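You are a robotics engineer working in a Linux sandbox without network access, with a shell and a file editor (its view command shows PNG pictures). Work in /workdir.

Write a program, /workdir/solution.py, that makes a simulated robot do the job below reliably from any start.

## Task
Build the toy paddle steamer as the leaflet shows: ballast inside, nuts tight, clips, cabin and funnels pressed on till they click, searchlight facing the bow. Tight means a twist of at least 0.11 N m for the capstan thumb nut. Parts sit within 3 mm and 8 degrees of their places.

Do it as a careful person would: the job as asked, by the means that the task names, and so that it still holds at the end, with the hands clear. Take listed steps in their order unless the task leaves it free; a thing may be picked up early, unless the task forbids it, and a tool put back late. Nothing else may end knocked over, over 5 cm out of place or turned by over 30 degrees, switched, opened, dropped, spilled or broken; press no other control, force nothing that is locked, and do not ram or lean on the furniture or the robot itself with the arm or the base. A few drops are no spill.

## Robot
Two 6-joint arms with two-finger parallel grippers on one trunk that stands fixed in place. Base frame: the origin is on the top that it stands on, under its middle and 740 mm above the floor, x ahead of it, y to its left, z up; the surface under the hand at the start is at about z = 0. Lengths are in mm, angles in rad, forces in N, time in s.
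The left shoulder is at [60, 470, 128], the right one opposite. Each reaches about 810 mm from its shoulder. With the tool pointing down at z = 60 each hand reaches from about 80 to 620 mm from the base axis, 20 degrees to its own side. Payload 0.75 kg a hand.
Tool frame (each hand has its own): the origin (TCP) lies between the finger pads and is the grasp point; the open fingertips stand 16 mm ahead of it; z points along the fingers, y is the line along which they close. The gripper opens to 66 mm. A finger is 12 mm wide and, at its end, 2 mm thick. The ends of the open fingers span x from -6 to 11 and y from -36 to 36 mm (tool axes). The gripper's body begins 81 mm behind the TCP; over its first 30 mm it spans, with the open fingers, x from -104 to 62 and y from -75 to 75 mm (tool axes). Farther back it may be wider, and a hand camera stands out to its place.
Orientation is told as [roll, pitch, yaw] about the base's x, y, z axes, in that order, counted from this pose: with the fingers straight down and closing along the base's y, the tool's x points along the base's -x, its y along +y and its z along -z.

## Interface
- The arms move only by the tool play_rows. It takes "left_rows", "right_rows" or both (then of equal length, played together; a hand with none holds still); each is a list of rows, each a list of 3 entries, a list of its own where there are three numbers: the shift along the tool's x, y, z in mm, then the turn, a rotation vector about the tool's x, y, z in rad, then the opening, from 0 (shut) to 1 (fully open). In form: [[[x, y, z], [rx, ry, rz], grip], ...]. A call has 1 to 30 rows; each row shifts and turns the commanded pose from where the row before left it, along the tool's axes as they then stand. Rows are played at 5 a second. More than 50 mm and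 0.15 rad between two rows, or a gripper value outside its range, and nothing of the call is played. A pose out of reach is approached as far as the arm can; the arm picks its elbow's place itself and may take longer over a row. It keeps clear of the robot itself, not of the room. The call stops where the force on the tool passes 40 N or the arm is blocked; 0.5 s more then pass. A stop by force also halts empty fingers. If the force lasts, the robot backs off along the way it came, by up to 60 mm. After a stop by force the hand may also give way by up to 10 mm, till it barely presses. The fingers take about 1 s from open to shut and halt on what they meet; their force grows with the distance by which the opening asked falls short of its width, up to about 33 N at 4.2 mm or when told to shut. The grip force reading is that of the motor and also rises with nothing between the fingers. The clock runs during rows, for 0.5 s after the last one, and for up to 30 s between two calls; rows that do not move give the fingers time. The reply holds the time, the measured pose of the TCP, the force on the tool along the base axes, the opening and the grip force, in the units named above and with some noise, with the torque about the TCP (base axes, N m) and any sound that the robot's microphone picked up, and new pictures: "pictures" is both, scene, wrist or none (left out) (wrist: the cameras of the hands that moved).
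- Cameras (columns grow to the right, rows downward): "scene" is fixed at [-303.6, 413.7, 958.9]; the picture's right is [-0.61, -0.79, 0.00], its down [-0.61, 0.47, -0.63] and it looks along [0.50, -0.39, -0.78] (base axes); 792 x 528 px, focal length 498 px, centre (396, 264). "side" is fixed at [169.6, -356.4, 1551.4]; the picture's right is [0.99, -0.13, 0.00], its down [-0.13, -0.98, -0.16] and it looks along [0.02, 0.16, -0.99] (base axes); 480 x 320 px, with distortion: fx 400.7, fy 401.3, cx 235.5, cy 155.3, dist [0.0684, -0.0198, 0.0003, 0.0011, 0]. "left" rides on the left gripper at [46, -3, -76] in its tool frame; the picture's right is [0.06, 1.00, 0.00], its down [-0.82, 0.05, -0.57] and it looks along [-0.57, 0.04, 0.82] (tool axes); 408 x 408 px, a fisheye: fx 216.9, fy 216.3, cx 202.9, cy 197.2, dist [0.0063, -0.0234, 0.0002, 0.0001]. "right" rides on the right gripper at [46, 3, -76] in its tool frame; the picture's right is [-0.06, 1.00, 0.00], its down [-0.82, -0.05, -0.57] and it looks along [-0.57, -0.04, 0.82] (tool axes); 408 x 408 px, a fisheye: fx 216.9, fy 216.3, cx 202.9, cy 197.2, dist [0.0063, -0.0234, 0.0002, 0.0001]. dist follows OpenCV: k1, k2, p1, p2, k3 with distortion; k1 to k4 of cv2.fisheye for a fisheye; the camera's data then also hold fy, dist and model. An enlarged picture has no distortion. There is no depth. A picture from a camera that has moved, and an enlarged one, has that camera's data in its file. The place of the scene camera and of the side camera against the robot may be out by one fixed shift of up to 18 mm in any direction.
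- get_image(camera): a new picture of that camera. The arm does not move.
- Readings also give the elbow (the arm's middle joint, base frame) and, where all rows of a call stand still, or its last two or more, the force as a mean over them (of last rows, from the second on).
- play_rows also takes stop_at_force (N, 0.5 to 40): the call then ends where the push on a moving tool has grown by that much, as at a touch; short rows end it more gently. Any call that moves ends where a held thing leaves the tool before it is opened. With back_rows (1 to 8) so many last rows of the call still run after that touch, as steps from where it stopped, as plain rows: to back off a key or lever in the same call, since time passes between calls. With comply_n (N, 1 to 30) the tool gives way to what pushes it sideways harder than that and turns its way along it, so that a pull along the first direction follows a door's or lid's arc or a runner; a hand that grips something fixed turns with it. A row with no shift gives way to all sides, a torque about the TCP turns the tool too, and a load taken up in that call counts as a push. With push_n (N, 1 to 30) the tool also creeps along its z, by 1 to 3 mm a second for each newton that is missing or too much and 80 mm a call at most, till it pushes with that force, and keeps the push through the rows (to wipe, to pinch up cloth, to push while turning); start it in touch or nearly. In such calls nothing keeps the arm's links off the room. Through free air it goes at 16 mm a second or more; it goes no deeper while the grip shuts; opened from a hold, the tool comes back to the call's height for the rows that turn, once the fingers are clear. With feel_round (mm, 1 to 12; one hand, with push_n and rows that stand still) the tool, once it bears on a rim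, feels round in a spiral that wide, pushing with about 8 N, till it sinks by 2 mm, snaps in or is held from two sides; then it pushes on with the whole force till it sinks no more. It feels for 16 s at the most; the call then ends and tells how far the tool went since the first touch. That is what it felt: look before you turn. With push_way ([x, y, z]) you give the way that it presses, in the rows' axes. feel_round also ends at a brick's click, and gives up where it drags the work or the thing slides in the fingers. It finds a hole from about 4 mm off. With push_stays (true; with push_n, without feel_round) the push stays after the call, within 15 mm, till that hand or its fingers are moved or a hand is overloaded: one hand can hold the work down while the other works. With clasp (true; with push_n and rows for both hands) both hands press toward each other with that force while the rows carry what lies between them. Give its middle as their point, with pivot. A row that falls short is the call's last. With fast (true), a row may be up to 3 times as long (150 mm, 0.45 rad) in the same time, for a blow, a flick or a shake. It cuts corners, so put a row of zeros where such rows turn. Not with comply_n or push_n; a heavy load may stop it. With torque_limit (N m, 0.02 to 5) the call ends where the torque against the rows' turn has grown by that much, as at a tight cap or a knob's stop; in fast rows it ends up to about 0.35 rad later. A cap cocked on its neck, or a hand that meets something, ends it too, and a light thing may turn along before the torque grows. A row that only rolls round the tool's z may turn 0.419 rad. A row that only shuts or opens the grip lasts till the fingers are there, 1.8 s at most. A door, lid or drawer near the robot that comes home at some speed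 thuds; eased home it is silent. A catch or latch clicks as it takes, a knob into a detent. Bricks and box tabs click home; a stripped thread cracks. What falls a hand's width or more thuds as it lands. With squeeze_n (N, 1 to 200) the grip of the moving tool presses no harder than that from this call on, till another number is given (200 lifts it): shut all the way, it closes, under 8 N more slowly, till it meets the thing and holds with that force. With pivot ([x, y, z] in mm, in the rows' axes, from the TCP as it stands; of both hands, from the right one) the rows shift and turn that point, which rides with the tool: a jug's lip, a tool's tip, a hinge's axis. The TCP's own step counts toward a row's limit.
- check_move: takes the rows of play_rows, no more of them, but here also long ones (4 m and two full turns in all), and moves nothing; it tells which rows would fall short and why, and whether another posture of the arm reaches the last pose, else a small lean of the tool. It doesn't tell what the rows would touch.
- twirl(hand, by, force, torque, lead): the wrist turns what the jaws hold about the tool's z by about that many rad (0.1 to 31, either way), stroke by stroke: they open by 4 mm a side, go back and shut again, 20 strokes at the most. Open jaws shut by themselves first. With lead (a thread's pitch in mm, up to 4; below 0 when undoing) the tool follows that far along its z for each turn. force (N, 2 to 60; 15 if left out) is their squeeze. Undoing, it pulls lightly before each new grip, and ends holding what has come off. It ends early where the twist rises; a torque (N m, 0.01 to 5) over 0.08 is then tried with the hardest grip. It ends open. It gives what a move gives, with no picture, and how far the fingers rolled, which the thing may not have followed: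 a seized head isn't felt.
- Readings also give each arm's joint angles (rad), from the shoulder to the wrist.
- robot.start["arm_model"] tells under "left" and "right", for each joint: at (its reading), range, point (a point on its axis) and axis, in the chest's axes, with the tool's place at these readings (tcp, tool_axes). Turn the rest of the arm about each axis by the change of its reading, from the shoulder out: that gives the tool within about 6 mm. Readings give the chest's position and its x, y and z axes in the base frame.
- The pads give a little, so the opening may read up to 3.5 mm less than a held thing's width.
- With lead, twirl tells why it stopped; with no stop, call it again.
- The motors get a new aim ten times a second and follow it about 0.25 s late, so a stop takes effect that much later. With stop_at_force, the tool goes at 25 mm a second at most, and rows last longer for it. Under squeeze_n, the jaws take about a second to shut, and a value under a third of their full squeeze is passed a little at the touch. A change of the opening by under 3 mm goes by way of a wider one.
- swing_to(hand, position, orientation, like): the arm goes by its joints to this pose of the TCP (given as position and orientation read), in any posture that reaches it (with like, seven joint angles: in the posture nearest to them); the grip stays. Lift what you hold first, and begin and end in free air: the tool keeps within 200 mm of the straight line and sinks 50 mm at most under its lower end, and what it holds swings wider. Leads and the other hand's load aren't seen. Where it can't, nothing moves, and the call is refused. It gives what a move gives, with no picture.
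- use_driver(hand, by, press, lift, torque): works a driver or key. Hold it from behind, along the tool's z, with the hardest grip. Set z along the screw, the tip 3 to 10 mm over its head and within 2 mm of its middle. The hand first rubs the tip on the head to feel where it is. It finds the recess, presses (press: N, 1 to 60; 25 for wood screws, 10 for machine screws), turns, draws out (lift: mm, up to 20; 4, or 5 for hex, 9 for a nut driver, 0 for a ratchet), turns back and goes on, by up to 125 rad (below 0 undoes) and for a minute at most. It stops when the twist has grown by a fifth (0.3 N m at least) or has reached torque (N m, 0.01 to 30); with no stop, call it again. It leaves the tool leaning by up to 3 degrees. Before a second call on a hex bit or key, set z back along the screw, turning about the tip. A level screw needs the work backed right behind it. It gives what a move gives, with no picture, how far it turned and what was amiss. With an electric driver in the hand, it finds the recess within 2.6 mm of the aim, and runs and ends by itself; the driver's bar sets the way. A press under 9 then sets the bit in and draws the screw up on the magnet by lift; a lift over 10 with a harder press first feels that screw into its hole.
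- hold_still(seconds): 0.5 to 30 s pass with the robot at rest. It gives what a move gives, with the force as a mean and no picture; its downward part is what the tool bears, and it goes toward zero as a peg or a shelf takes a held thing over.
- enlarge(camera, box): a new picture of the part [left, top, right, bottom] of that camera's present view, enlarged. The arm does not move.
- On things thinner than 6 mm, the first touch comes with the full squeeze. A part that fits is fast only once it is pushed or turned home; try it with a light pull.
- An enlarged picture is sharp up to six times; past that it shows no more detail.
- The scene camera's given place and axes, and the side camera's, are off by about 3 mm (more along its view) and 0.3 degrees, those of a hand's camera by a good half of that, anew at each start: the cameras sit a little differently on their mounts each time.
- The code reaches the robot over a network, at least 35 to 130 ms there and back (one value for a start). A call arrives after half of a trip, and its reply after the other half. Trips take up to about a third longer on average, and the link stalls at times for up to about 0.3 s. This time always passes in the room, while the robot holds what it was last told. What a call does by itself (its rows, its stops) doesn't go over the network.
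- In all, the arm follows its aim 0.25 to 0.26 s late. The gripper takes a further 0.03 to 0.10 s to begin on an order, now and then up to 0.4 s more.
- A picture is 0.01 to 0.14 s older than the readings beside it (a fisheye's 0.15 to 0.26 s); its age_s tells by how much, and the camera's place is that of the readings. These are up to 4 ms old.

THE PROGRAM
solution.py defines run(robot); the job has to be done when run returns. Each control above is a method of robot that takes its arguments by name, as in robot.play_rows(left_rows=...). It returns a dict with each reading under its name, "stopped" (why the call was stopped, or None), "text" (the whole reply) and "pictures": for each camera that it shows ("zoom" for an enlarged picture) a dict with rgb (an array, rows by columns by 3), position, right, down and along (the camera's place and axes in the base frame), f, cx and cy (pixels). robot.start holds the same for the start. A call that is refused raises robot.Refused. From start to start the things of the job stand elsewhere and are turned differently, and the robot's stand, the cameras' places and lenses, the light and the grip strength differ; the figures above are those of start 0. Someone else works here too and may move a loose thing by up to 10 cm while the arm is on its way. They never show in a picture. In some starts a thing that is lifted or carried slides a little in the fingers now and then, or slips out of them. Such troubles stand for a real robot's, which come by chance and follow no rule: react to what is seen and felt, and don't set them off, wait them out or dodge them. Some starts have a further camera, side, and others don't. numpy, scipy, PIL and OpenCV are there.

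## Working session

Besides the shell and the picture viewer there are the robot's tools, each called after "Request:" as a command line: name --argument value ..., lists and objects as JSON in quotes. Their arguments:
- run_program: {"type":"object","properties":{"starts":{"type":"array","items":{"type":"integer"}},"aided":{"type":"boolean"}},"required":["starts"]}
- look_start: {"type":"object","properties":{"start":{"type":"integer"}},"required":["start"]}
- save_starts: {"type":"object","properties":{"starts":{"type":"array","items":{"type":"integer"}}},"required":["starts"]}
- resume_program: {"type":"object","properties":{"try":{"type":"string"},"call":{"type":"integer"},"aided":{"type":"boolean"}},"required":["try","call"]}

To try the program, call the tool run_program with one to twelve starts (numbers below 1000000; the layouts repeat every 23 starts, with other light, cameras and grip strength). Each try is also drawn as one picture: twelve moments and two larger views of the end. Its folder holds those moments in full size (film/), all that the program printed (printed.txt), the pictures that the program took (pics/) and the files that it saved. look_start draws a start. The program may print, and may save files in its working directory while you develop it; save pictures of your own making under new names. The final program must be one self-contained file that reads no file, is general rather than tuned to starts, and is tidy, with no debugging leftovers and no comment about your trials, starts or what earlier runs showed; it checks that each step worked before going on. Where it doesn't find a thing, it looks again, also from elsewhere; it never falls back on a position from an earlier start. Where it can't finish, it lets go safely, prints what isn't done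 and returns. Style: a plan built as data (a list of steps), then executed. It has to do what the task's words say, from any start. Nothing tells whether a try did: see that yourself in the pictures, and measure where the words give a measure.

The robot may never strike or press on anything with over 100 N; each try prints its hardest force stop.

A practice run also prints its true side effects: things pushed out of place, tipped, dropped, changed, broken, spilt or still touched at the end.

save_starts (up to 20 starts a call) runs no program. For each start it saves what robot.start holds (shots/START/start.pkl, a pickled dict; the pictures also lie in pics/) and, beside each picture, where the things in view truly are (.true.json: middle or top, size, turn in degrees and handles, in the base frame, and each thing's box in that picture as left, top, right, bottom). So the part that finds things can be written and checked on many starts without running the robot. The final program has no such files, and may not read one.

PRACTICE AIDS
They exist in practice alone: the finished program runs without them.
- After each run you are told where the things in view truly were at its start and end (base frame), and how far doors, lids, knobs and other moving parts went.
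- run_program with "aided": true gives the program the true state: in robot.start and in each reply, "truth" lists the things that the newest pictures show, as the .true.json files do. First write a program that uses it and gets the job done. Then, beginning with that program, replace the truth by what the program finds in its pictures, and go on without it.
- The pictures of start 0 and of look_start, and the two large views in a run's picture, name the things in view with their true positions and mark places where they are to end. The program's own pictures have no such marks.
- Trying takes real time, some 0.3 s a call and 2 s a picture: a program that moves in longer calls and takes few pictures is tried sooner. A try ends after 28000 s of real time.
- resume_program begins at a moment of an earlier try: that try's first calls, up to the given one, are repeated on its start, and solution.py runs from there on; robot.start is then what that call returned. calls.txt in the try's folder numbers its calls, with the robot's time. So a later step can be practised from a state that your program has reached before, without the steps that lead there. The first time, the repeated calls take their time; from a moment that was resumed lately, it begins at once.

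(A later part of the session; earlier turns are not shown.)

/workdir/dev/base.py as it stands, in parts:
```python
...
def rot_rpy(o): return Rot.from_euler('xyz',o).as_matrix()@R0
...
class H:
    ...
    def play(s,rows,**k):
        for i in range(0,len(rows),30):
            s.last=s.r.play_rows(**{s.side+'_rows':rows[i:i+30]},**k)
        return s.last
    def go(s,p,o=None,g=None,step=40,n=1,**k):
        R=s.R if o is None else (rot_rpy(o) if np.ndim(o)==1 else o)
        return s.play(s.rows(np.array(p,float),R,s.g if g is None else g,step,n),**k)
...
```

Request:
run_program --starts '[0]'

```text
start 0: the program ran to its end; ended at 79 s after 72 calls; force stops 0; side effects: none; picture: runs/003_start0/film.png
truly, at the start (base frame, mm): toy boat hull middle [275.0, -75.0, 29.0], turned -90.0 degrees; ballast weight middle [410.0, 42.0, 8.0], turned 124.0 degrees; paddle wheel middle [270.0, 329.0, 33.0], turned 33.0 degrees; boat deck middle [390.0, 263.0, 15.0], turned -90.0 degrees; life ring middle [200.0, -317.0, 15.0], turned -90.0 degrees; life ring middle [200.0, -381.0, 15.0], turned -90.0 degrees; wheelhouse middle [400.0, -594.0, 14.0], turned -145.0 degrees; wheelhouse roof middle [249.0, -512.0, 15.0], turned 83.0 degrees; searchlight middle [131.0, -44.0, 16.0], turned 170.0 degrees; funnel crown middle [522.0, -451.0, 7.0], turned -162.0 degrees; funnel crown middle [383.0, -176.0, 7.0], turned -23.0 degrees; mast middle [340.0, -509.0, 56.0], turned -90.0 degrees; lookout basket middle [540.0, -507.0, 7.0], turned 8.0 degrees; pennant middle [279.0, -422.0, 13.0], turned 176.0 degrees; bearing clip middle [297.0, 175.0, 12.0], turned 65.0 degrees; bearing clip middle [72.0, 133.0, 8.0], turned -103.0 degrees
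truly, at the end (base frame, mm): toy boat hull middle [275.0, -75.0, 29.0], turned -90.0 degrees; ballast weight middle [410.0, 42.0, 8.0], turned 124.0 degrees; paddle wheel middle [270.0, 329.0, 33.0], turned 33.0 degrees; boat deck middle [390.0, 263.0, 15.0], turned -90.0 degrees; life ring middle [200.0, -317.0, 15.0], turned -90.0 degrees; life ring middle [200.0, -381.0, 15.0], turned -90.0 degrees; wheelhouse middle [400.0, -594.0, 14.0], turned -145.0 degrees; wheelhouse roof middle [249.0, -512.0, 15.0], turned 83.0 degrees; searchlight middle [131.0, -44.0, 16.0], turned 170.0 degrees; funnel crown middle [522.0, -451.0, 7.0], turned -162.0 degrees; funnel crown middle [383.0, -176.0, 7.0], turned -23.0 degrees; mast middle [340.0, -509.0, 56.0], turned -90.0 degrees; lookout basket middle [540.0, -507.0, 7.0], turned 8.0 degrees; pennant middle [279.0, -422.0, 13.0], turned 176.0 degrees; bearing clip middle [297.0, 175.0, 12.0], turned 65.0 degrees; bearing clip middle [72.0, 133.0, 8.0], turned -103.0 degrees
 dither t 64.7 cmd [ 300. -100.  150.] err [  0.3  -1.1 -12.6] rot [-1.6  0.4  0.1] F [0.6, 1.4, -2.1] w 65.9 
go t 65.5 cmd [ 300. -100.  120.] err [ 0.5 -0.1  0.7] rot [-0.4 -0.4  0.2] F [2.7, 3.3, 2.2] w 65.9 
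  dither t 68.8 cmd [ 300. -100.  120.] err [ 0.3 -1.1 -2.4] rot [-0.6 -0.3  0.2] F [-0.6, -0.6, 0.4] w 65.9 
go t 69.6 cmd [ 300. -100.   90.] err [ 0.7 -0.2  4.7] rot [ 0.  -0.6  0.2] F [0.3, 1.9, 3.1] w 65.9 
  dither t 72.9 cmd [ 300. -100.   90.] err [ 0.4 -1.  -1.3] rot [-0.5 -0.3  0.2] F [-1.5, -3.0, -0.3] w 65.9 
go t 73.7 cmd [ 300. -100.  120.] err [ -0.3  -2.1 -16.3] rot [-2.   0.6  0.1] F [-0.4, -0.8, -4.0] w 65.9 
  dither t 76.9 cmd [ 300. -100.  120.] err [  0.5  -1.8 -12.4] rot [-1.6  0.4  0.1] F [0.4, 0.6, -3.0] w 65.9 
real 83.62126684188843
time_s: 78.6
left_position: [397.4, 469.6, 286.1]
left_orientation: [0.0, 0.007, 0.0]
left_force: [0.2, -0.5, 0.8]
left_wrist_torque: [0.0, 0.02, 0.02]
left_gripper_width: 65.9
left_grasp_force: 0.1
left_joint angles: [0.002, -0.052, 0.0, 1.438, 0.0, 1.763, 0.0]
left_elbow: [105.6, 468.1, 431.4]
right_position: [302.4, -197.1, 188.1]
right_orientation: [0.002, 0.029, 0.995]
right_force: [5.0, 6.0, 1.0]
right_wrist_torque: [0.13, -0.12, 0.01]
right_gripper_width: 65.9
right_grasp_force: 0.1
right_joint angles: [0.846, 0.047, 0.0, 1.648, -0.002, 1.478, -0.15]
right_elbow: [109.5, -414.5, 426.3]
chest position: [-0.1, -0.0, 127.9]
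chest axes: [[1.0, 0.0, 0.0], [0.0, 1.0, 0.0], [0.0, 0.0, 1.0]]
real 85.60125494003296
taken
real 87.41894888877869
1.72 times; it has an f, cx and cy of its own {'position': array([ 275.7, -232.8,  265.3]), 'right': array([-8.051e-01,  5.932e-01,  3.000e-04]), 'down': array([0.4957, 0.6726, 0.5495]), 'along': array([ 0.3257,  0.4425, -0.8355]), 'f': 373.9, 'cx': 210.9, 'cy': 197.1, 'age_s': 0.174, 'rgb': (408, 408, 3)}
real 88.42064452171326
0.44 times; it has an f, cx and cy of its own {'position': array([ 275.7, -232.8,  265.3]), 'right': array([-8.051e-01,  5.932e-01,  3.000e-04]), 'down': array([0.4957, 0.6726, 0.5494]), 'along': array([ 0.3257,  0.4425, -0.8355]), 'f': 95.1, 'cx': 203.8, 'cy': 203.8, 'age_s': 0.181, 'rgb': (408, 408, 3)}
1.11 times; it has an f, cx and cy of its own {'position': array([ 275.7, -232.8,  265.3]), 'right': array([-8.050e-01,  5.932e-01,  3.000e-04]), 'down': array([0.4957, 0.6726, 0.5493]), 'along': array([ 0.3256,  0.4425, -0.8356]), 'f': 241.0, 'cx': 516.6, 'cy': 516.6, 'age_s': 0.178, 'rgb': (408, 408, 3)}
real 90.21356916427612
```

```bash
cd /workdir; cat runs/003_start0/printed.txt | cut -c1-400
```

```text
/workdir/runs/003_start0 ['.link', 'solution.py', 'printed.txt', 'pics'] 2
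go t 2.2 cmd [ 300. -100.  250.] err [-1.  -3.2 -2. ] rot [-0.6 -0.2  0.2] F [-4.5, -7.1, -4.8] w 65.9 
time_s: 2.2
left_position: [397.2, 470.2, 285.8]
left_orientation: [0.002, 0.009, 0.002]
left_force: [1.9, -1.4, 2.3]
left_wrist_torque: [0.05, 0.22, 0.04]
left_gripper_width: 65.9
left_grasp_force: 0.1
left_joint angles: [0.0, -0.051, 0.0, 1.438, -0.002, 1.765, 0.002]
left_elbow: [105.6, 468.1, 431.4]
right_position: [299.0, -103.2, 248.0]
right_orientation: [-0.01, -0.003, 0.004]
right_force: [-4.5, -7.1, -4.8]
right_wrist_torque: [0.16, -0.08, 0.01]
right_gripper_width: 65.9
right_grasp_force: 0.0
right_joint angles: [0.997, 0.291, 0.0, 1.112, -0.007, 1.745, 0.991]
right_elbow: [139.7, -351.3, 400.8]
right joints allow a turn about the tool's z of: [1.92, -4.014]
chest position: [-0.1, -0.0, 127.9]
chest axes: [[1.0, 0.0, 0.0], [0.0, 1.0, 0.0], [0.0, 0.0, 1.0]]
down t 3.6 cmd [ 300. -100.  120.] err [0.3 0.4 4.2] rot [-0.2 -0.5  0.4] F [1.0, 1.8, 2.9] w 65.9 
rest t 4.4 cmd [ 300. -100.  120.] err [ 0.  -0.1  2.3] rot [-0.2 -0.4  0.3] F [0.4, 1.4, 3.8] w 65.9 
ax0 t 5.3 cmd [ 301.5 -100.   120. ] err [-1.1 -0.5  2.1] rot [-0.3 -0.4  0.3] F [-1.0, 0.3, 2.9] w 65.9 
ax0 t 6.1 cmd [ 303. -100.  120.] err [-0.8 -1.3 -0.4] rot [-0.5 -0.3  0.1] F [-5.1, -7.6, -0.9] w 65.9 
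ax0 t 6.9 cmd [ 304.5 -100.   120. ] err [-1.4 -1.5 -0.9] rot [-0.6 -0.2 -0. ] F [-4.1, -6.4, -1.4] w 65.9 
ax0 t 7.8 cmd [ 306. -100.  120.] err [-1.7 -2.2 -0.6] rot [-0.6 -0.2 -0. ] F [-3.9, -5.5, -0.7] w 65.9 
ax0 t 8.6 cmd [ 307.5 -100.   120. ] err [-1.  -2.5 -0.2] rot [-0.5 -0.3 -0. ] F [-4.9, -7.3, -1.9] w 65.9 
ax0 t 9.4 cmd [ 309. -100.  120.] err [-1.5 -1.7 -1.2] rot [-0.5 -0.3 -0. ] F [-6.1, -7.8, -1.8] w 65.9 
ax0 t 10.2 cmd [ 307.5 -100.   120. ] err [ 0.1 -1.6 -1.2] rot [-0.5 -0.3 -0. ] F [-0.6, -2.0, 0.9] w 65.9 
ax0 t 11.1 cmd [ 306. -100.  120.] err [ 1.6 -1.6 -1.2] rot [-0.5 -0.3 -0. ] F [-1.5, -1.4, 0.3] w 65.9 
ax0 t 11.9 cmd [ 304.5 -100.   120. ] err [ 2.4 -1.1 -1.2] rot [-0.5 -0.3  0.1] F [1.3, 1.1, 2.0] w 65.9 
ax0 t 12.8 cmd [ 303. -100.  120.] err [ 2.3 -0.2 -1.3] rot [-0.5 -0.3  0.1] F [1.1, 1.0, 1.4] w 65.9 
ax0 t 13.6 cmd [ 301.5 -100.   120. ] err [ 2.2  0.3 -2.1] rot [-0.6 -0.2  0.1] F [2.9, 4.7, 1.6] w 65.9 
ax0 t 14.4 cmd [ 300. -100.  120.] err [ 1.9  0.8 -3.3] rot [-0.7 -0.2  0.1] F [3.9, 4.4, 3.6] w 65.9 
ax0 t 15.2 cmd [ 298.5 -100.   120. ] err [ 2.   0.5 -4.1] rot [-0.8 -0.1  0.1] F [3.6, 5.6, 1.6] w 65.9 
ax0 t 16.1 cmd [ 297. -100.  120.] err [ 2.1  0.6 -4.9] rot [-0.9 -0.   0.1] F [2.7, 4.9, 2.0] w 65.9 
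ax0 t 16.9 cmd [ 298.5 -100.   120. ] err [ 0.3  0.2 -5.6] rot [-1.  -0.   0.1] F [2.7, 4.2, 1.5] w 65.9 
ax0 t 17.7 cmd [ 300. -100.  120.] err [-0.7 -0.2 -5.7] rot [-1. -0.  0.] F [-1.7, -1.1, -1.2] w 65.9 
ax1 t 18.6 cmd [300.  -98.5 120. ] err [-0.6 -1.6 -5.6] rot [-1. -0.  0.] F [-0.8, -1.7, -0.6] w 65.9 
ax1 t 19.4 cmd [300. -97. 120.] err [-0.2 -2.2 -4.5] rot [-0.8 -0.1 -0. ] F [-4.2, -6.4, -2.0] w 65.9 
ax1 t 20.2 cmd [300.  -95.5 120. ] err [ 0.8 -2.6 -2.7] rot [-0.5 -0.3 -0. ] F [-4.6, -6.8, -2.5] w 65.9 
ax1 t 21.1 cmd [300. -94. 120.] err [ 0.6 -2.8 -1.9] rot [-0.4 -0.4  0.1] F [-4.6, -8.3, -2.4] w 65.9 
ax1 t 21.9 cmd [300.  -92.5 120. ] err [ 0.5 -3.1 -1.1] rot [-0.4 -0.4  0.1] F [-5.4, -8.5, -2.4] w 65.9 
ax1 t 22.7 cmd [300. -91. 120.] err [ 1.  -2.7 -1.2] rot [-0.4 -0.3  0.1] F [-5.9, -8.0, -2.8] w 65.9 
ax1 t 23.6 cmd [300.  -92.5 120. ] err [ 1.1 -1.  -1.1] rot [-0.4 -0.4  0.1] F [-1.1, -2.7, -0.1] w 65.9 
ax1 t 24.4 cmd [300. -94. 120.] err [ 1.   0.4 -1.2] rot [-0.4 -0.3  0.1] F [1.0, 1.3, 2.4] w 65.9 
ax1 t 25.2 cmd [300.  -95.5 120. ] err [ 0.2  0.8 -3.1] rot [-0.7 -0.2  0.1] F [3.2, 5.1, 2.2] w 65.9 
ax1 t 26.1 cmd [300. -97. 120.] err [ 0.5  0.9 -3.9] rot [-0.9 -0.1 -0. ] F [2.9, 5.6, 2.1] w 65.9 
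ax1 t 26.9 cmd [300.  -98.5 120. ] err [ 0.6  1.1 -5.7] rot [-1. -0.  0.] F [3.0, 5.8, 1.8] w 65.9 
ax1 t 27.7 cmd [ 300. -100.  120.] err [ 0.5  0.  -8.7] rot [-1.3  0.2  0. ] F [4.3, 7.6, 1.2] w 65.9 
ax1 t 28.5 cmd [ 300.  -101.5  120. ] err [  0.2  -0.1 -10.2] rot [-1.5  0.3  0. ] F [4.7, 8.7, 0.9] w 65.9 
ax1 t 29.4 cmd [ 300. -103.  120.] err [  0.2   1.2 -10.3] rot [-1.5  0.3  0. ] F [4.2, 8.4, 0.7] w 65.9 
ax1 t 30.2 cmd [ 300.  -101.5  120. ] err [  0.2  -0.3 -10.3] rot [-1.5  0.3  0. ] F [4.0, 5.1, 0.5] w 65.9 
ax1 t 31.0 cmd [ 300. -100.  120.] err [  0.2  -1.9 -10.2] rot [-1.5  0.3  0. ] F [0.3, 2.1, -1.2] w 65.9 
ax2 t 31.8 cmd [ 300.  -100.   121.5] err [  0.1  -1.9 -11.5] rot [-1.5  0.3  0. ] F [-0.2, -0.9, -2.8] w 65.9 
ax2 t 32.7 cmd [ 300. -100.  123.] err [  0.   -2.4 -13. ] rot [-1.7  0.4  0. ] F [-0.4, -1.3, -4.6] w 65.9 
ax2 t 33.5 cmd [ 300.  -100.   124.5] err [ -0.2  -2.4 -13.2] rot [-1.7  0.5  0. ] F [-1.7, -2.7, -3.9] w 65.9 
ax2 t 34.3 cmd [ 300. -100.  126.] err [ -0.1  -2.4 -13.8] rot [-1.8  0.5  0. ] F [-0.7, -2.7, -3.8] w 65.9 
ax2 t 35.2 cmd [ 300.  -100.   127.5] err [ -0.1  -2.4 -13.9] rot [-1.8  0.5  0. ] F [-1.4, -2.2, -4.2] w 65.9 
ax2 t 36.0 cmd [ 300. -100.  129.] err [  0.1  -2.1 -14.4] rot [-1.8  0.5  0. ] F [-1.2, -2.4, -4.0] w 65.9 
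ax2 t 36.8 cmd [ 300.  -100.   127.5] err [  0.2  -2.  -12.6] rot [-1.8  0.5  0. ] F [0.7, 1.5, -1.6] w 65.9 
ax2 t 37.7 cmd [ 300. -100.  126.] err [  0.3  -1.9 -10.9] rot [-1.7  0.5  0. ] F [0.4, 0.8, -1.3] w 65.9 
ax2 t 38.5 cmd [ 300.  -100.   124.5] err [ 0.7 -0.9 -9.2] rot [-1.5  0.3  0. ] F [3.6, 4.9, 1.6] w 65.9 
ax2 t 39.3 cmd [ 300. -100.  123.] err [ 1.  -0.5 -7.7] rot [-1.3  0.2  0. ] F [4.2, 5.0, 2.1] w 65.9 
ax2 t 40.1 cmd [ 300.  -100.   121.5] err [ 1.  -0.4 -7.5] rot [-1.2  0.1  0. ] F [3.6, 6.2, 1.6] w 65.9 
ax2 t 41.0 cmd [ 300. -100.  120.] err [ 1.2 -0.5 -6.2] rot [-1.1  0.1  0.1] F [4.1, 6.2, 1.5] w 65.9 
ax2 t 41.8 cmd [ 300.  -100.   118.5] err [ 1.2 -0.2 -5.8] rot [-1.  -0.   0.1] F [3.1, 5.6, 2.8] w 65.9 
ax2 t 42.6 cmd [ 300. -100.  117.] err [ 1.3  0.  -5. ] rot [-0.9 -0.1  0.1] F [3.6, 5.9, 2.6] w 65.9 
ax2 t 43.5 cmd [ 300.  -100.   118.5] err [ 1.2 -0.1 -6.6] rot [-0.9 -0.1  0.1] F [1.8, 3.5, -0.2] w 65.9 
ax2 t 44.3 cmd [ 300. -100.  120.] err [ 1.2 -0.2 -8.1] rot [-0.9 -0.1  0.1] F [0.3, 1.9, -0.5] w 65.9 
real 51.529890060424805
go t 45.1 cmd [ 330. -100.  120.] err [-2.1 -2.4 -0.4] rot [-0.4 -0.4 -0. ] F [-4.8, -8.0, -1.3] w 65.9 
  dither t 48.3 cmd [ 330. -100.  120.] err [-0.1 -1.5 -3.1] rot [-0.7 -0.2 -0. ] F [-5.0, -6.4, -2.4] w 65.9 
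go t 49.2 cmd [ 300. -100.  120.] err [  3.1  -0.6 -12.6] rot [-1.8  0.5  0.1] F [5.3, 8.6, 0.7] w 65.9 
  dither t 52.4 cmd [ 300. -100.  120.] err [  0.5  -1.1 -11.2] rot [-1.6  0.4  0.1] F [1.3, 1.4, -2.2] w 65.9 
go t 53.2 cmd [300. -70. 120.] err [-0.4 -3.   0.2] rot [-0.5 -0.4  0.1] F [-4.2, -8.9, -2.4] w 65.9 
  dither t 56.5 cmd [300. -70. 120.] err [-0.4 -1.9 -4.7] rot [-0.9 -0.1  0.1] F [-0.5, 0.1, 0.4] w 65.9 
go t 57.3 cmd [ 300. -100.  120.] err [  0.6   1.6 -11.3] rot [-1.8  0.5  0. ] F [5.6, 8.7, 0.3] w 65.9 
  dither t 60.5 cmd [ 300. -100.  120.] err [  0.4  -1.3 -11.4] rot [-1.6  0.4  0.1] F [1.6, 1.9, -2.8] w 65.9 
go t 61.5 cmd [ 300. -100.  150.] err [  0.   -2.2 -16.8] rot [-2.1  0.7  0. ] F [-0.1, -0.1, -4.8] w 65.9 
  dither t 64.7 cmd [ 300. -100.  150.] err [  0.3  -1.1 -12.6] rot [-1.6  0.4  0.1] F [0.6, 1.4, -2.1] w 65.9 
go t 65.5 cmd [ 300. -100.  120.] err [ 0.5 -0.1  0.7] rot [-0.4 -0.4  0.2] F [2.7, 3.3, 2.2] w 65.9 
  dither t 68.8 cmd [ 300. -100.  120.] err [ 0.3 -1.1 -2.4] rot [-0.6 -0.3  0.2] F [-0.6, -0.6, 0.4] w 65.9 
go t 69.6 cmd [ 300. -100.   90.] err [ 0.7 -0.2  4.7] rot [ 0.  -0.6  0.2] F [0.3, 1.9, 3.1] w 65.9 
  dither t 72.9 cmd [ 300. -100.   90.] err [ 0.4 -1.  -1.3] rot [-0.5 -0.3  0.2] F [-1.5, -3.0, -0.3] w 65.9 
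go t 73.7 cmd [ 300. -100.  120.] err [ -0.3  -2.1 -16.3] rot [-2.   0.6  0.1] F [-0.4, -0.8, -4.0] w 65.9 
  dither t 76.9 cmd [ 300. -100.  120.] err [  0.5  -1.8 -12.4] rot [-1.6  0.4  0.1] F [0.4, 0.6, -3.0] w 65.9 
real 83.62126684188843
time_s: 78.6
left_position: [397.4, 469.6, 286.1]
left_orientation: [0.0, 0.007, 0.0]
left_force: [0.2, -0.5, 0.8]
left_wrist_torque: [0.0, 0.02, 0.02]
left_gripper_width: 65.9
left_grasp_force: 0.1
left_joint angles: [0.002, -0.052, 0.0, 1.438, 0.0, 1.763, 0.0]
left_elbow: [105.6, 468.1, 431.4]
right_position: [302.4, -197.1, 188.1]
right_orientation: [0.002, 0.029, 0.995]
right_force: [5.0, 6.0, 1.0]
right_wrist_torque: [0.13, -0.12, 0.01]
right_gripper_width: 65.9
right_grasp_force: 0.1
right_joint angles: [0.846, 0.047, 0.0, 1.648, -0.002, 1.478, -0.15]
right_elbow: [109.5, -414.5, 426.3]
chest position: [-0.1, -0.0, 127.9]
chest axes: [[1.0, 0.0, 0.0], [0.0, 1.0, 0.0], [0.0, 0.0, 1.0]]
real 85.60125494003296
taken
real 87.41894888877869
1.72 times; it has an f, cx and cy of its own {'position': array([ 275.7, -232.8,  265.3]), 'right': array([-8.051e-01,  5.932e-01,  3.000e-04]), 'down': array([0.4957, 0.6726, 0.5495]), 'along': array([ 0.3257,  0.4425, -0.8355]), 'f': 373.9, 'cx': 210.9, 'cy': 197.1, 'age_s': 0.174, 'rgb': (408, 408, 3)}
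real 88.42064452171326
0.44 times; it has an f, cx and cy of its own {'position': array([ 275.7, -232.8,  265.3]), 'right': array([-8.051e-01,  5.932e-01,  3.000e-04]), 'down': array([0.4957, 0.6726, 0.5494]), 'along': array([ 0.3257,  0.4425, -0.8355]), 'f': 95.1, 'cx': 203.8, 'cy': 203.8, 'age_s': 0.181, 'rgb': (408, 408, 3)}
1.11 times; it has an f, cx and cy of its own {'position': array([ 275.7, -232.8,  265.3]), 'right': array([-8.050e-01,  5.932e-01,  3.000e-04]), 'down': array([0.4957, 0.6726, 0.5493]), 'along': array([ 0.3256,  0.4425, -0.8356]), 'f': 241.0, 'cx': 516.6, 'cy': 516.6, 'age_s': 0.178, 'rgb': (408, 408, 3)}
real 90.21356916427612
```

```bash
cd /workdir; cat >> dev/base.py <<'EOF'
def project(c,P):
    P=np.atleast_2d(P)-np.array(c['position']);X=P@np.array([c['right'],c['down'],c['along']]).T
    if c.get('model')=='fisheye':
        r=np.hypot(X[:,0],X[:,1])+1e-9;th=np.arctan2(r,X[:,2]);k=c['dist']
        td=th*(1+k[0]*th**2+k[1]*th**4+k[2]*th**6+k[3]*th**8)
        return np.c_[c['cx']+c['f']*td*X[:,0]/r,c['cy']+c['fy']*td*X[:,1]/r]
    return np.c_[c['cx']+c['f']*X[:,0]/X[:,2],c['cy']+c.get('fy',c['f'])*X[:,1]/X[:,2]]
EOF
cat dev/base.py > solution.py; cat >> solution.py <<'EOF'
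def run(robot):
    log=[]
    def look(h,name,P,yaw,up=50,half=55,off=(0,0),zooms=()):
        P=np.array(P,float)
        h.go([h.p[0],h.p[1],max(h.p[2],150)],step=48,g=1.) if h.p[2]<149 and np.linalg.norm(h.p[:2]-P[:2])>60 else None
        rows=h.rows(np.array([P[0]+off[0],P[1]+off[1],max(h.p[2],P[2]+up)]),rot_rpy([0,0,yaw]),1.,48)+h.rows(P+[off[0],off[1],up],h.R,1.,48)
        h.play(rows)
        w=robot.get_image(camera=h.side)['pictures'][h.side]
        log.append((name+'_w',h.side,{k:v for k,v in h.last.items() if k!='pictures'},w))
        for Q,hf in [(P,half)]+list(zooms):
            u,v=project(w,Q)[0];u=np.clip(u,hf,408-hf);v=np.clip(v,hf,408-hf)
            z=robot.enlarge(camera=h.side,box=[int(u-hf),int(v-hf),int(u+hf),int(v+hf)])['pictures']['zoom']
            log.append((name,h.side,None,z))
    r=H(robot,'right');l=H(robot,'left')
    look(r,'cabin',[480,-340,25],0,70,85)
    look(r,'crown',[522,-451,7],0,45,45)
    look(r,'basket',[540,-507,7],0,45,45)
    look(r,'wheelhouse',[400,-594,14],-.3,60,55)
    look(r,'mast',[340,-509,56],0,100,70,off=(-70,0))
    look(r,'roof',[249,-512,15],0,50,55)
    look(r,'pennant',[279,-422,13],1.5,45,50)
    look(r,'ring',[200,-317,15],0.6,45,45)
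    look(r,'funnel',[350,-350,40],0.3,90,80,off=(-60,0))
    look(r,'search',[131,-44,16],1.3,50,45)
    look(r,'hullA',[275,-100,46],0.,130,130)
    look(r,'hullB',[275,-100,46],1.5,130,130)
    look(r,'stud',[275,-175,46],1.,50,50)
    look(r,'well',[275,-100,30],1.,80,100)
    look(r,'bear',[275,60,46],1.57,70,100,zooms=[([231,60,50],45),([319,60,50],45)])
    r.go([300,-100,200]);r.go([250,-350,250],[0,0,0])
    look(l,'deckA',[390,263,15],0,130,130)
    look(l,'deckB',[390,170,15],-1,70,80)
    look(l,'deckC',[390,360,15],0,70,100)
    look(l,'wheel',[270,329,33],0.58,90,100)
    look(l,'wheel2',[270,329,33],-1,90,100)
    look(l,'clip',[297,175,12],1.13-1.57,45,45)
    look(l,'clip2',[297,175,12],1.13-3.14,45,45)
    look(l,'nut',[45,245,14],-1.5,50,60)
    look(l,'ballast',[410,42,8],-1,70,80)
    pickle.dump(log,open('log.pkl','wb'))
EOF
```

```text
(no output)
```

Request:
run_program --starts '[0]'

```text
start 0: the program ran to its end; ended at 81 s after 92 calls; force stops 0; side effects: none; picture: runs/004_start0/film.png
truly, at the start (base frame, mm): toy boat hull middle [275.0, -75.0, 29.0], turned -90.0 degrees; ballast weight middle [410.0, 42.0, 8.0], turned 124.0 degrees; paddle wheel middle [270.0, 329.0, 33.0], turned 33.0 degrees; boat deck middle [390.0, 263.0, 15.0], turned -90.0 degrees; life ring middle [200.0, -317.0, 15.0], turned -90.0 degrees; life ring middle [200.0, -381.0, 15.0], turned -90.0 degrees; wheelhouse middle [400.0, -594.0, 14.0], turned -145.0 degrees; wheelhouse roof middle [249.0, -512.0, 15.0], turned 83.0 degrees; searchlight middle [131.0, -44.0, 16.0], turned 170.0 degrees; funnel crown middle [522.0, -451.0, 7.0], turned -162.0 degrees; funnel crown middle [383.0, -176.0, 7.0], turned -23.0 degrees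; mast middle [340.0, -509.0, 56.0], turned -90.0 degrees; lookout basket middle [540.0, -507.0, 7.0], turned 8.0 degrees; pennant middle [279.0, -422.0, 13.0], turned 176.0 degrees; bearing clip middle [297.0, 175.0, 12.0], turned 65.0 degrees; bearing clip middle [72.0, 133.0, 8.0], turned -103.0 degrees
truly, at the end (base frame, mm): toy boat hull middle [275.0, -75.0, 29.0], turned -90.0 degrees; ballast weight middle [410.0, 42.0, 8.0], turned 124.0 degrees; paddle wheel middle [270.0, 329.0, 33.0], turned 33.0 degrees; boat deck middle [390.0, 263.0, 15.0], turned -90.0 degrees; life ring middle [200.0, -317.0, 15.0], turned -90.0 degrees; life ring middle [200.0, -381.0, 15.0], turned -90.0 degrees; wheelhouse middle [400.0, -594.0, 14.0], turned -145.0 degrees; wheelhouse roof middle [249.0, -512.0, 15.0], turned 83.0 degrees; searchlight middle [131.0, -44.0, 16.0], turned 170.0 degrees; funnel crown middle [522.0, -451.0, 7.0], turned -162.0 degrees; funnel crown middle [383.0, -176.0, 7.0], turned -23.0 degrees; mast middle [340.0, -509.0, 56.0], turned -90.0 degrees; lookout basket middle [540.0, -507.0, 7.0], turned 8.0 degrees; pennant middle [279.0, -422.0, 13.0], turned 176.0 degrees; bearing clip middle [297.0, 175.0, 12.0], turned 65.0 degrees; bearing clip middle [72.0, 133.0, 8.0], turned -103.0 degrees
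```

```bash
cd /workdir; cat > dev/mont.py <<'EOF'
import numpy as np, cv2
def montage(ims,path,cols=4,labels=None,size=None):
    out=[]
    for i,im in enumerate(ims):
        im=np.ascontiguousarray(im[...,:3]).copy()
        if size: im=cv2.resize(im,size if isinstance(size,tuple) else (size,size),interpolation=cv2.INTER_AREA)
        if labels: cv2.putText(im,str(labels[i]),(3,14),0,.45,(0,0,0),3);cv2.putText(im,str(labels[i]),(3,14),0,.45,(255,255,0),1)
        out.append(im)
    while len(out)%cols: out.append(np.zeros_like(out[0]))
    M=np.vstack([np.hstack(out[i:i+cols]) for i in range(0,len(out),cols)])
    cv2.imwrite(path,M[...,::-1])
EOF
python3 - <<'EOF'
import pickle,sys
sys.path.insert(0,'dev')
from mont import *
L=pickle.load(open('runs/004_start0/log.pkl','rb'))
Z=[(i,l) for i,l in enumerate(L) if l[2] is None]
montage([l[3]['rgb'] for i,l in Z[:12]],'pics/a.png',4,[f'{i} {l[0]}' for i,l in Z[:12]])
montage([l[3]['rgb'] for i,l in Z[12:]],'pics/b.png',4,[f'{i} {l[0]}' for i,l in Z[12:]])
EOF
```

```text
(no output)
```

View /workdir/pics/a.png

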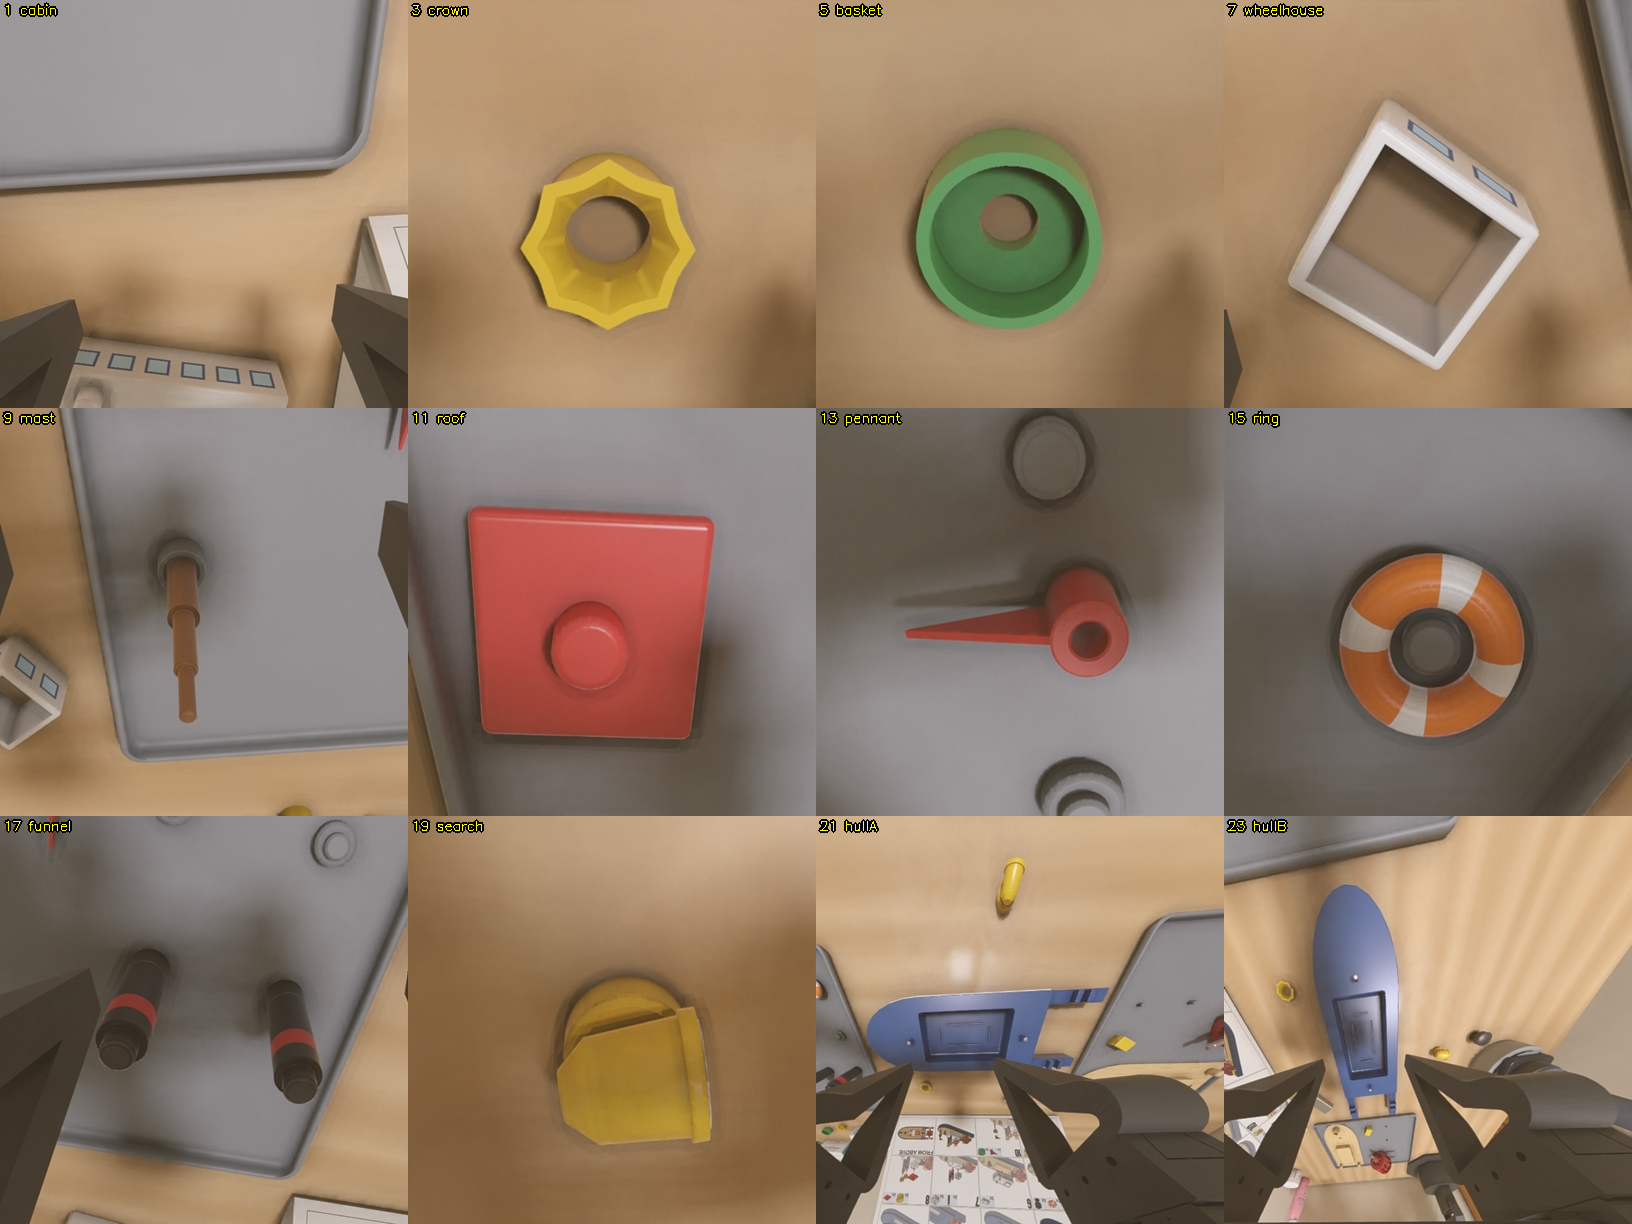

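View /workdir/pics/b.png

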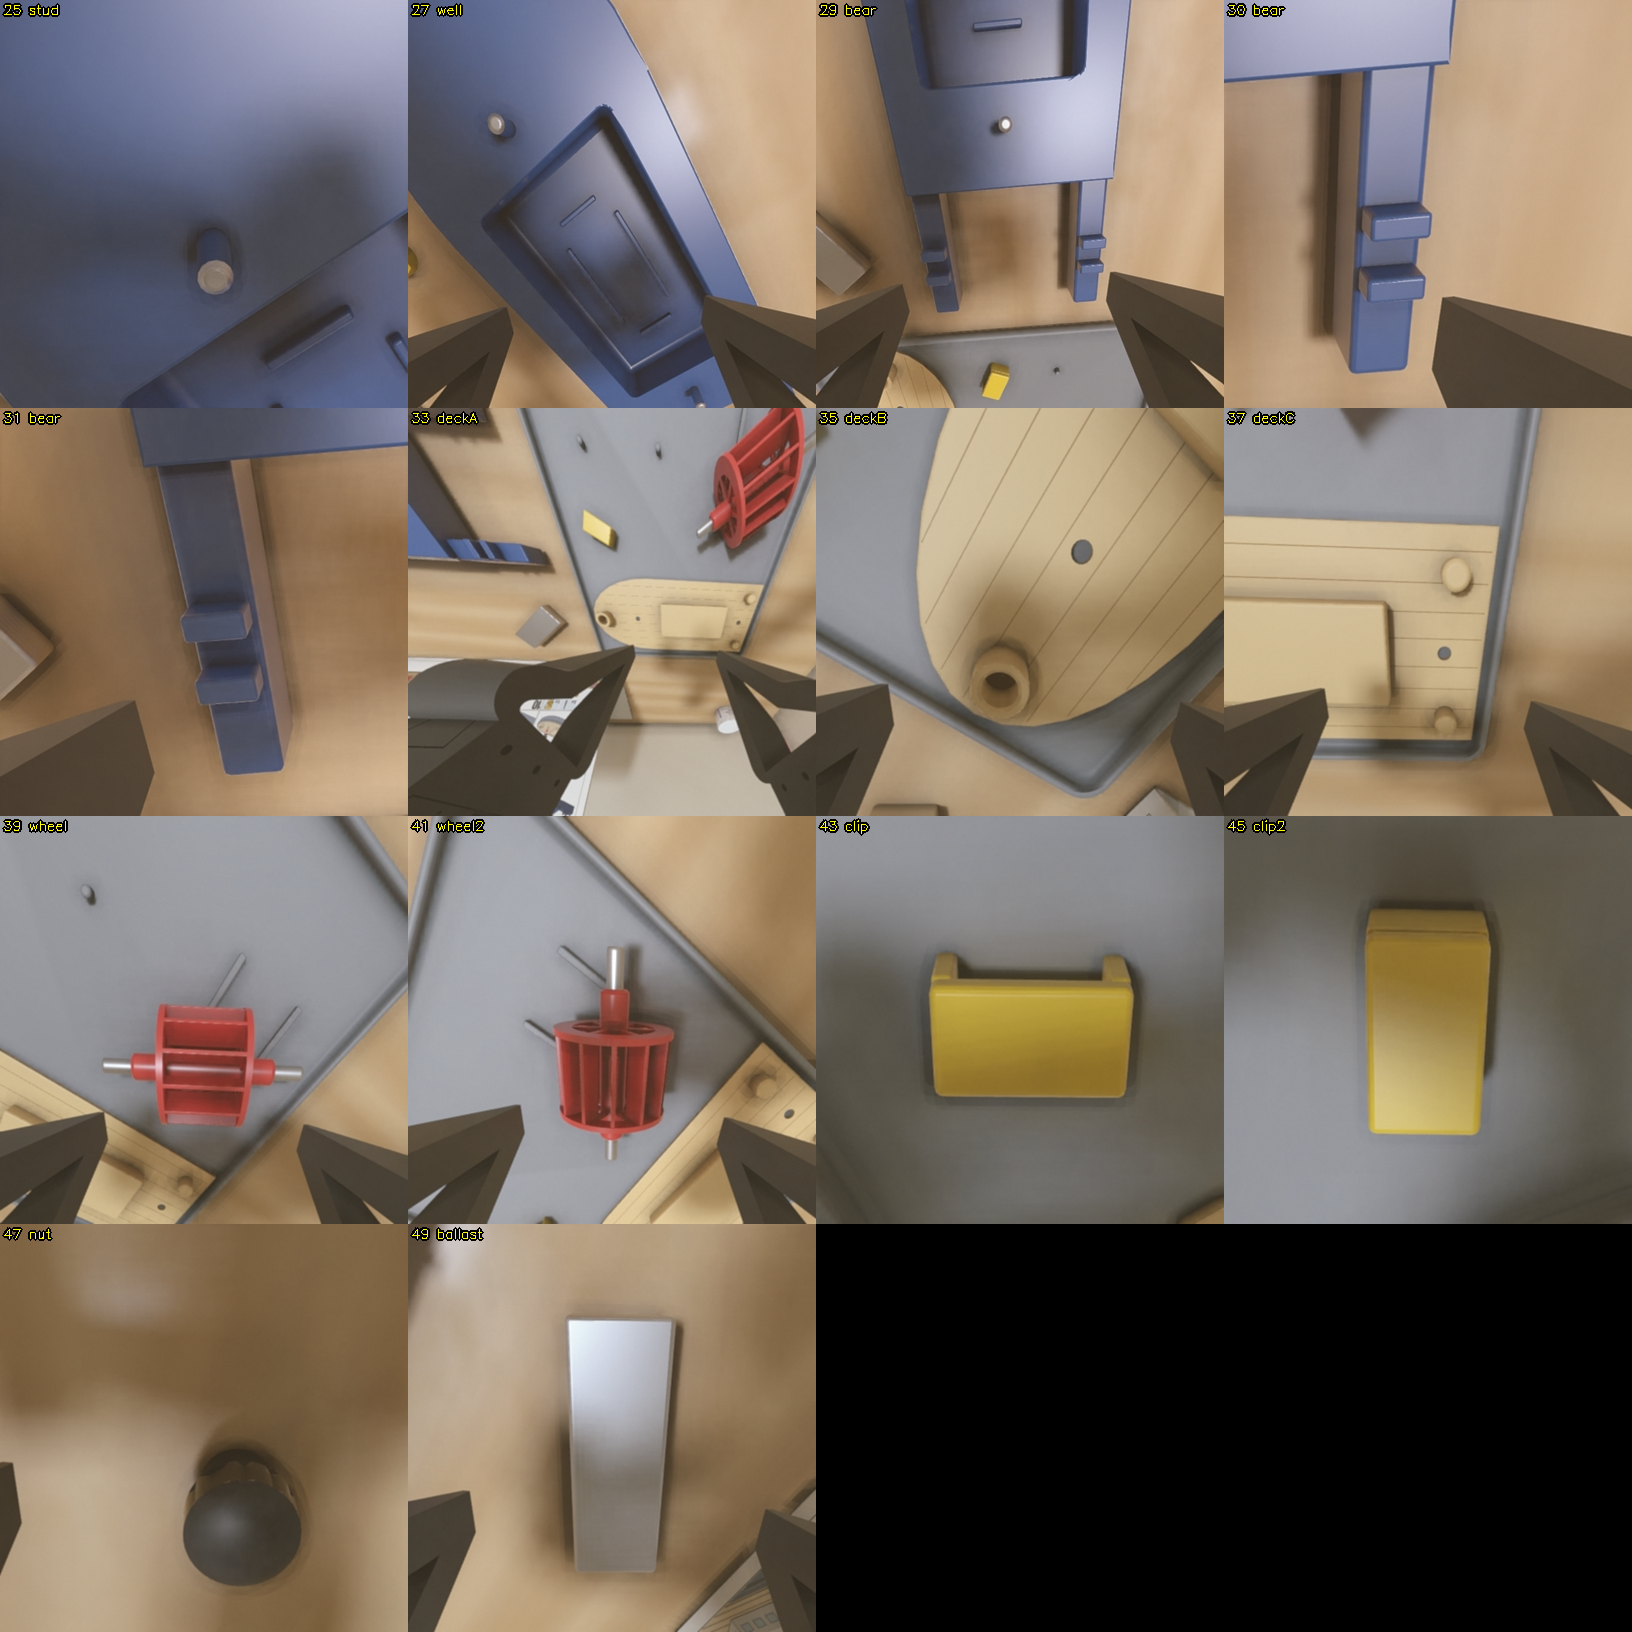

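```bash
cd /workdir; cat dev/base.py > solution.py; cat >> solution.py <<'EOF'
def run(robot):
    log=[]
    def snap(h,name,zooms):
        w=robot.get_image(camera=h.side)['pictures'][h.side]
        log.append((name+'_w',h.side,{k:v for k,v in h.last.items() if k!='pictures'},w))
        for Q,hf in zooms:
            u,v=project(w,np.array(Q,float))[0];u=np.clip(u,hf,408-hf);v=np.clip(v,hf,408-hf)
            z=robot.enlarge(camera=h.side,box=[int(u-hf),int(v-hf),int(u+hf),int(v+hf)])['pictures']['zoom']
            log.append((name,h.side,None,z))
    def to(h,p,o):
        p=np.array(p,float)
        rows=h.rows(np.array([h.p[0],h.p[1],max(h.p[2],165)]),h.R,1.,48)
        rows+=h.rows(np.array([p[0],p[1],max(165,p[2])]),rot_rpy(o),1.,48)+h.rows(p,h.R,1.,48)
        h.play(rows+[[[0,0,0],[0,0,0],1]])
    def side(h,name,P,yaw,half=45,back=60,z=36,zooms=(),pitch=-.6):
        to(h,[P[0]-back*np.cos(yaw),P[1]-back*np.sin(yaw),z],[0,pitch,yaw])
        snap(h,name,[(P,half)]+list(zooms))
    r=H(robot,'right');l=H(robot,'left')
    to(r,[545,-370,110],[0,0,0]);snap(r,'cabin',[([545,-350,20],90)])
    side(r,'cabin',[545,-350,20],0.2,80,80,50,zooms=[([522,-451,7],35)])
    side(r,'crown',[383,-176,7],0.9,35,55,40)
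    side(r,'basket',[540,-507,7],-.5,35)
    side(r,'wheelhouse',[400,-594,14],0,45)
    side(r,'mast',[340,-509,56],-0.3,85,60,70,zooms=[([340,-509,95],40),([340,-509,15],40)])
    side(r,'roof',[249,-512,15],-0.1,50,50,45)
    side(r,'pennant',[279,-422,13],1.3,45,50,45)
    side(r,'ring',[200,-317,15],0.8,40,50,40)
    side(r,'funnel',[350,-350,40],0.3,90,70,60)
    side(r,'search',[131,-44,16],1.4,45,50,40)
    side(r,'hull',[275,-100,30],0.7,120,130,70,zooms=[([275,-175,50],35)])
    to(r,[380,-120,200],[0,-.5,0.3]);snap(r,'leaf',[([520,-160,50],50),([520,-70,50],50)])
    to(r,[250,-350,250],[0,0,0])
    side(l,'nut',[40,218,14],-1.6,45,50,40)
    side(l,'clip',[72,133,8],-0.25,40,50,40)
    side(l,'fork',[231,65,40],-0.2,55,60,50)
    side(l,'stern',[275,60,30],-1.4,100,80,60)
    side(l,'deck',[390,360,15],-.5,70,70,110,pitch=-.3)
    side(l,'deck2',[390,170,15],-.3,50,60,50)
    side(l,'wheel',[270,329,33],-1.0,70,90,50)
    side(l,'wheel2',[270,329,33],0.58,90,80,50)
    to(l,[250,250,200],[0,0,0])
    for g in (.6,.35,.15,0):
        l.go(l.p,g=g,n=3);snap(l,f'g{g}',[])
    pickle.dump(log,open('log.pkl','wb'))
EOF
```

```text
(no output)
```

Request:
run_program --starts '[0,23]'

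```text
start 0: the program ran to its end; ended at 82 s after 78 calls; force stops 1, the hardest at 40 N; side effects: none; picture: runs/005_start0/film.png
truly, at the start (base frame, mm): toy boat hull middle [275.0, -75.0, 29.0], turned -90.0 degrees; ballast weight middle [410.0, 42.0, 8.0], turned 124.0 degrees; paddle wheel middle [270.0, 329.0, 33.0], turned 33.0 degrees; boat deck middle [390.0, 263.0, 15.0], turned -90.0 degrees; life ring middle [200.0, -317.0, 15.0], turned -90.0 degrees; life ring middle [200.0, -381.0, 15.0], turned -90.0 degrees; wheelhouse middle [400.0, -594.0, 14.0], turned -145.0 degrees; wheelhouse roof middle [249.0, -512.0, 15.0], turned 83.0 degrees; searchlight middle [131.0, -44.0, 16.0], turned 170.0 degrees; funnel crown middle [522.0, -451.0, 7.0], turned -162.0 degrees; funnel crown middle [383.0, -176.0, 7.0], turned -23.0 degrees; mast middle [340.0, -509.0, 56.0], turned -90.0 degrees; lookout basket middle [540.0, -507.0, 7.0], turned 8.0 degrees; pennant middle [279.0, -422.0, 13.0], turned 176.0 degrees; bearing clip middle [297.0, 175.0, 12.0], turned 65.0 degrees; bearing clip middle [72.0, 133.0, 8.0], turned -103.0 degrees
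truly, at the end (base frame, mm): toy boat hull middle [273.0, -75.0, 29.0], turned -91.0 degrees; ballast weight middle [410.0, 42.0, 8.0], turned 124.0 degrees; paddle wheel middle [270.0, 329.0, 33.0], turned 33.0 degrees; boat deck middle [390.0, 263.0, 15.0], turned -90.0 degrees; life ring middle [200.0, -317.0, 15.0], turned -90.0 degrees; life ring middle [200.0, -381.0, 15.0], turned -90.0 degrees; wheelhouse middle [337.0, -587.0, 14.0], turned -141.0 degrees; wheelhouse roof middle [249.0, -512.0, 15.0], turned 83.0 degrees; searchlight middle [131.0, -44.0, 16.0], turned 170.0 degrees; funnel crown middle [522.0, -451.0, 7.0], turned -162.0 degrees; funnel crown middle [383.0, -176.0, 7.0], turned -23.0 degrees; mast middle [340.0, -509.0, 56.0], turned -90.0 degrees; lookout basket middle [540.0, -507.0, 7.0], turned 8.0 degrees; pennant middle [279.0, -422.0, 13.0], turned 176.0 degrees; bearing clip middle [297.0, 175.0, 12.0], turned 65.0 degrees; bearing clip middle [72.0, 133.0, 8.0], turned -103.0 degrees

start 23: the program ran to its end; ended at 84 s after 78 calls; force stops 1, the hardest at 40 N; side effects: none; picture: runs/005_start23/film.png
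truly, at the start (base frame, mm): toy boat hull middle [275.0, -75.0, 29.0], turned -90.0 degrees; ballast weight middle [410.0, 42.0, 8.0], turned 124.0 degrees; paddle wheel middle [270.0, 329.0, 33.0], turned 33.0 degrees; boat deck middle [390.0, 263.0, 15.0], turned -90.0 degrees; life ring middle [200.0, -317.0, 15.0], turned -90.0 degrees; life ring middle [200.0, -381.0, 15.0], turned -90.0 degrees; wheelhouse middle [400.0, -594.0, 14.0], turned -145.0 degrees; wheelhouse roof middle [249.0, -512.0, 15.0], turned 84.0 degrees; searchlight middle [131.0, -44.0, 16.0], turned 170.0 degrees; funnel crown middle [522.0, -451.0, 7.0], turned -162.0 degrees; funnel crown middle [383.0, -176.0, 7.0], turned -23.0 degrees; mast middle [340.0, -509.0, 56.0], turned -90.0 degrees; lookout basket middle [540.0, -507.0, 7.0], turned 8.0 degrees; pennant middle [279.0, -422.0, 13.0], turned 176.0 degrees; bearing clip middle [297.0, 175.0, 12.0], turned 65.0 degrees; bearing clip middle [72.0, 133.0, 8.0], turned -103.0 degrees
truly, at the end (base frame, mm): toy boat hull middle [273.0, -75.0, 29.0], turned -92.0 degrees; ballast weight middle [410.0, 42.0, 8.0], turned 124.0 degrees; paddle wheel middle [270.0, 329.0, 33.0], turned 33.0 degrees; boat deck middle [390.0, 263.0, 15.0], turned -90.0 degrees; life ring middle [200.0, -317.0, 15.0], turned -90.0 degrees; life ring middle [200.0, -381.0, 15.0], turned -90.0 degrees; wheelhouse middle [400.0, -594.0, 14.0], turned -145.0 degrees; wheelhouse roof middle [249.0, -512.0, 15.0], turned 84.0 degrees; searchlight middle [131.0, -44.0, 16.0], turned 170.0 degrees; funnel crown middle [522.0, -451.0, 7.0], turned -162.0 degrees; funnel crown middle [383.0, -176.0, 7.0], turned -23.0 degrees; mast middle [340.0, -509.0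, 56.0], turned -90.0 degrees; lookout basket middle [540.0, -507.0, 7.0], turned 8.0 degrees; pennant middle [279.0, -422.0, 13.0], turned 176.0 degrees; bearing clip middle [297.0, 175.0, 12.0], turned 65.0 degrees; bearing clip middle [72.0, 133.0, 8.0], turned -103.0 degrees
```

```bash
cd /workdir; ls -la --time-style=full-iso runs/005*/{solution.py,log.pkl}; python3 - <<'EOF'
import pickle,sys
sys.path.insert(0,'dev')
from mont import *
L=pickle.load(open('runs/005_start0/log.pkl','rb'))
Z=[(i,l) for i,l in enumerate(L) if l[2] is None or l[0][0]=='g']
print(len(Z))
montage([l[3]['rgb'] for i,l in Z[:16]],'pics/a.png',4,[f'{i} {l[0]}' for i,l in Z[:16]])
montage([l[3]['rgb'] for i,l in Z[16:]],'pics/b.png',4,[f'{i} {l[0]}' for i,l in Z[16:]])
EOF
```

```text
-rw-r--r-- 1 agent agent 25540346 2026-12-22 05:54:47.525435172 +0000 runs/005_start0/log.pkl
-rw-r--r-- 1 agent agent     4317 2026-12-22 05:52:33.395138760 +0000 runs/005_start0/solution.py
-rw-r--r-- 1 agent agent 25540559 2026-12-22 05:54:55.617435513 +0000 runs/005_start23/log.pkl
-rw-r--r-- 1 agent agent     4317 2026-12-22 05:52:33.771967790 +0000 runs/005_start23/solution.py
30
```

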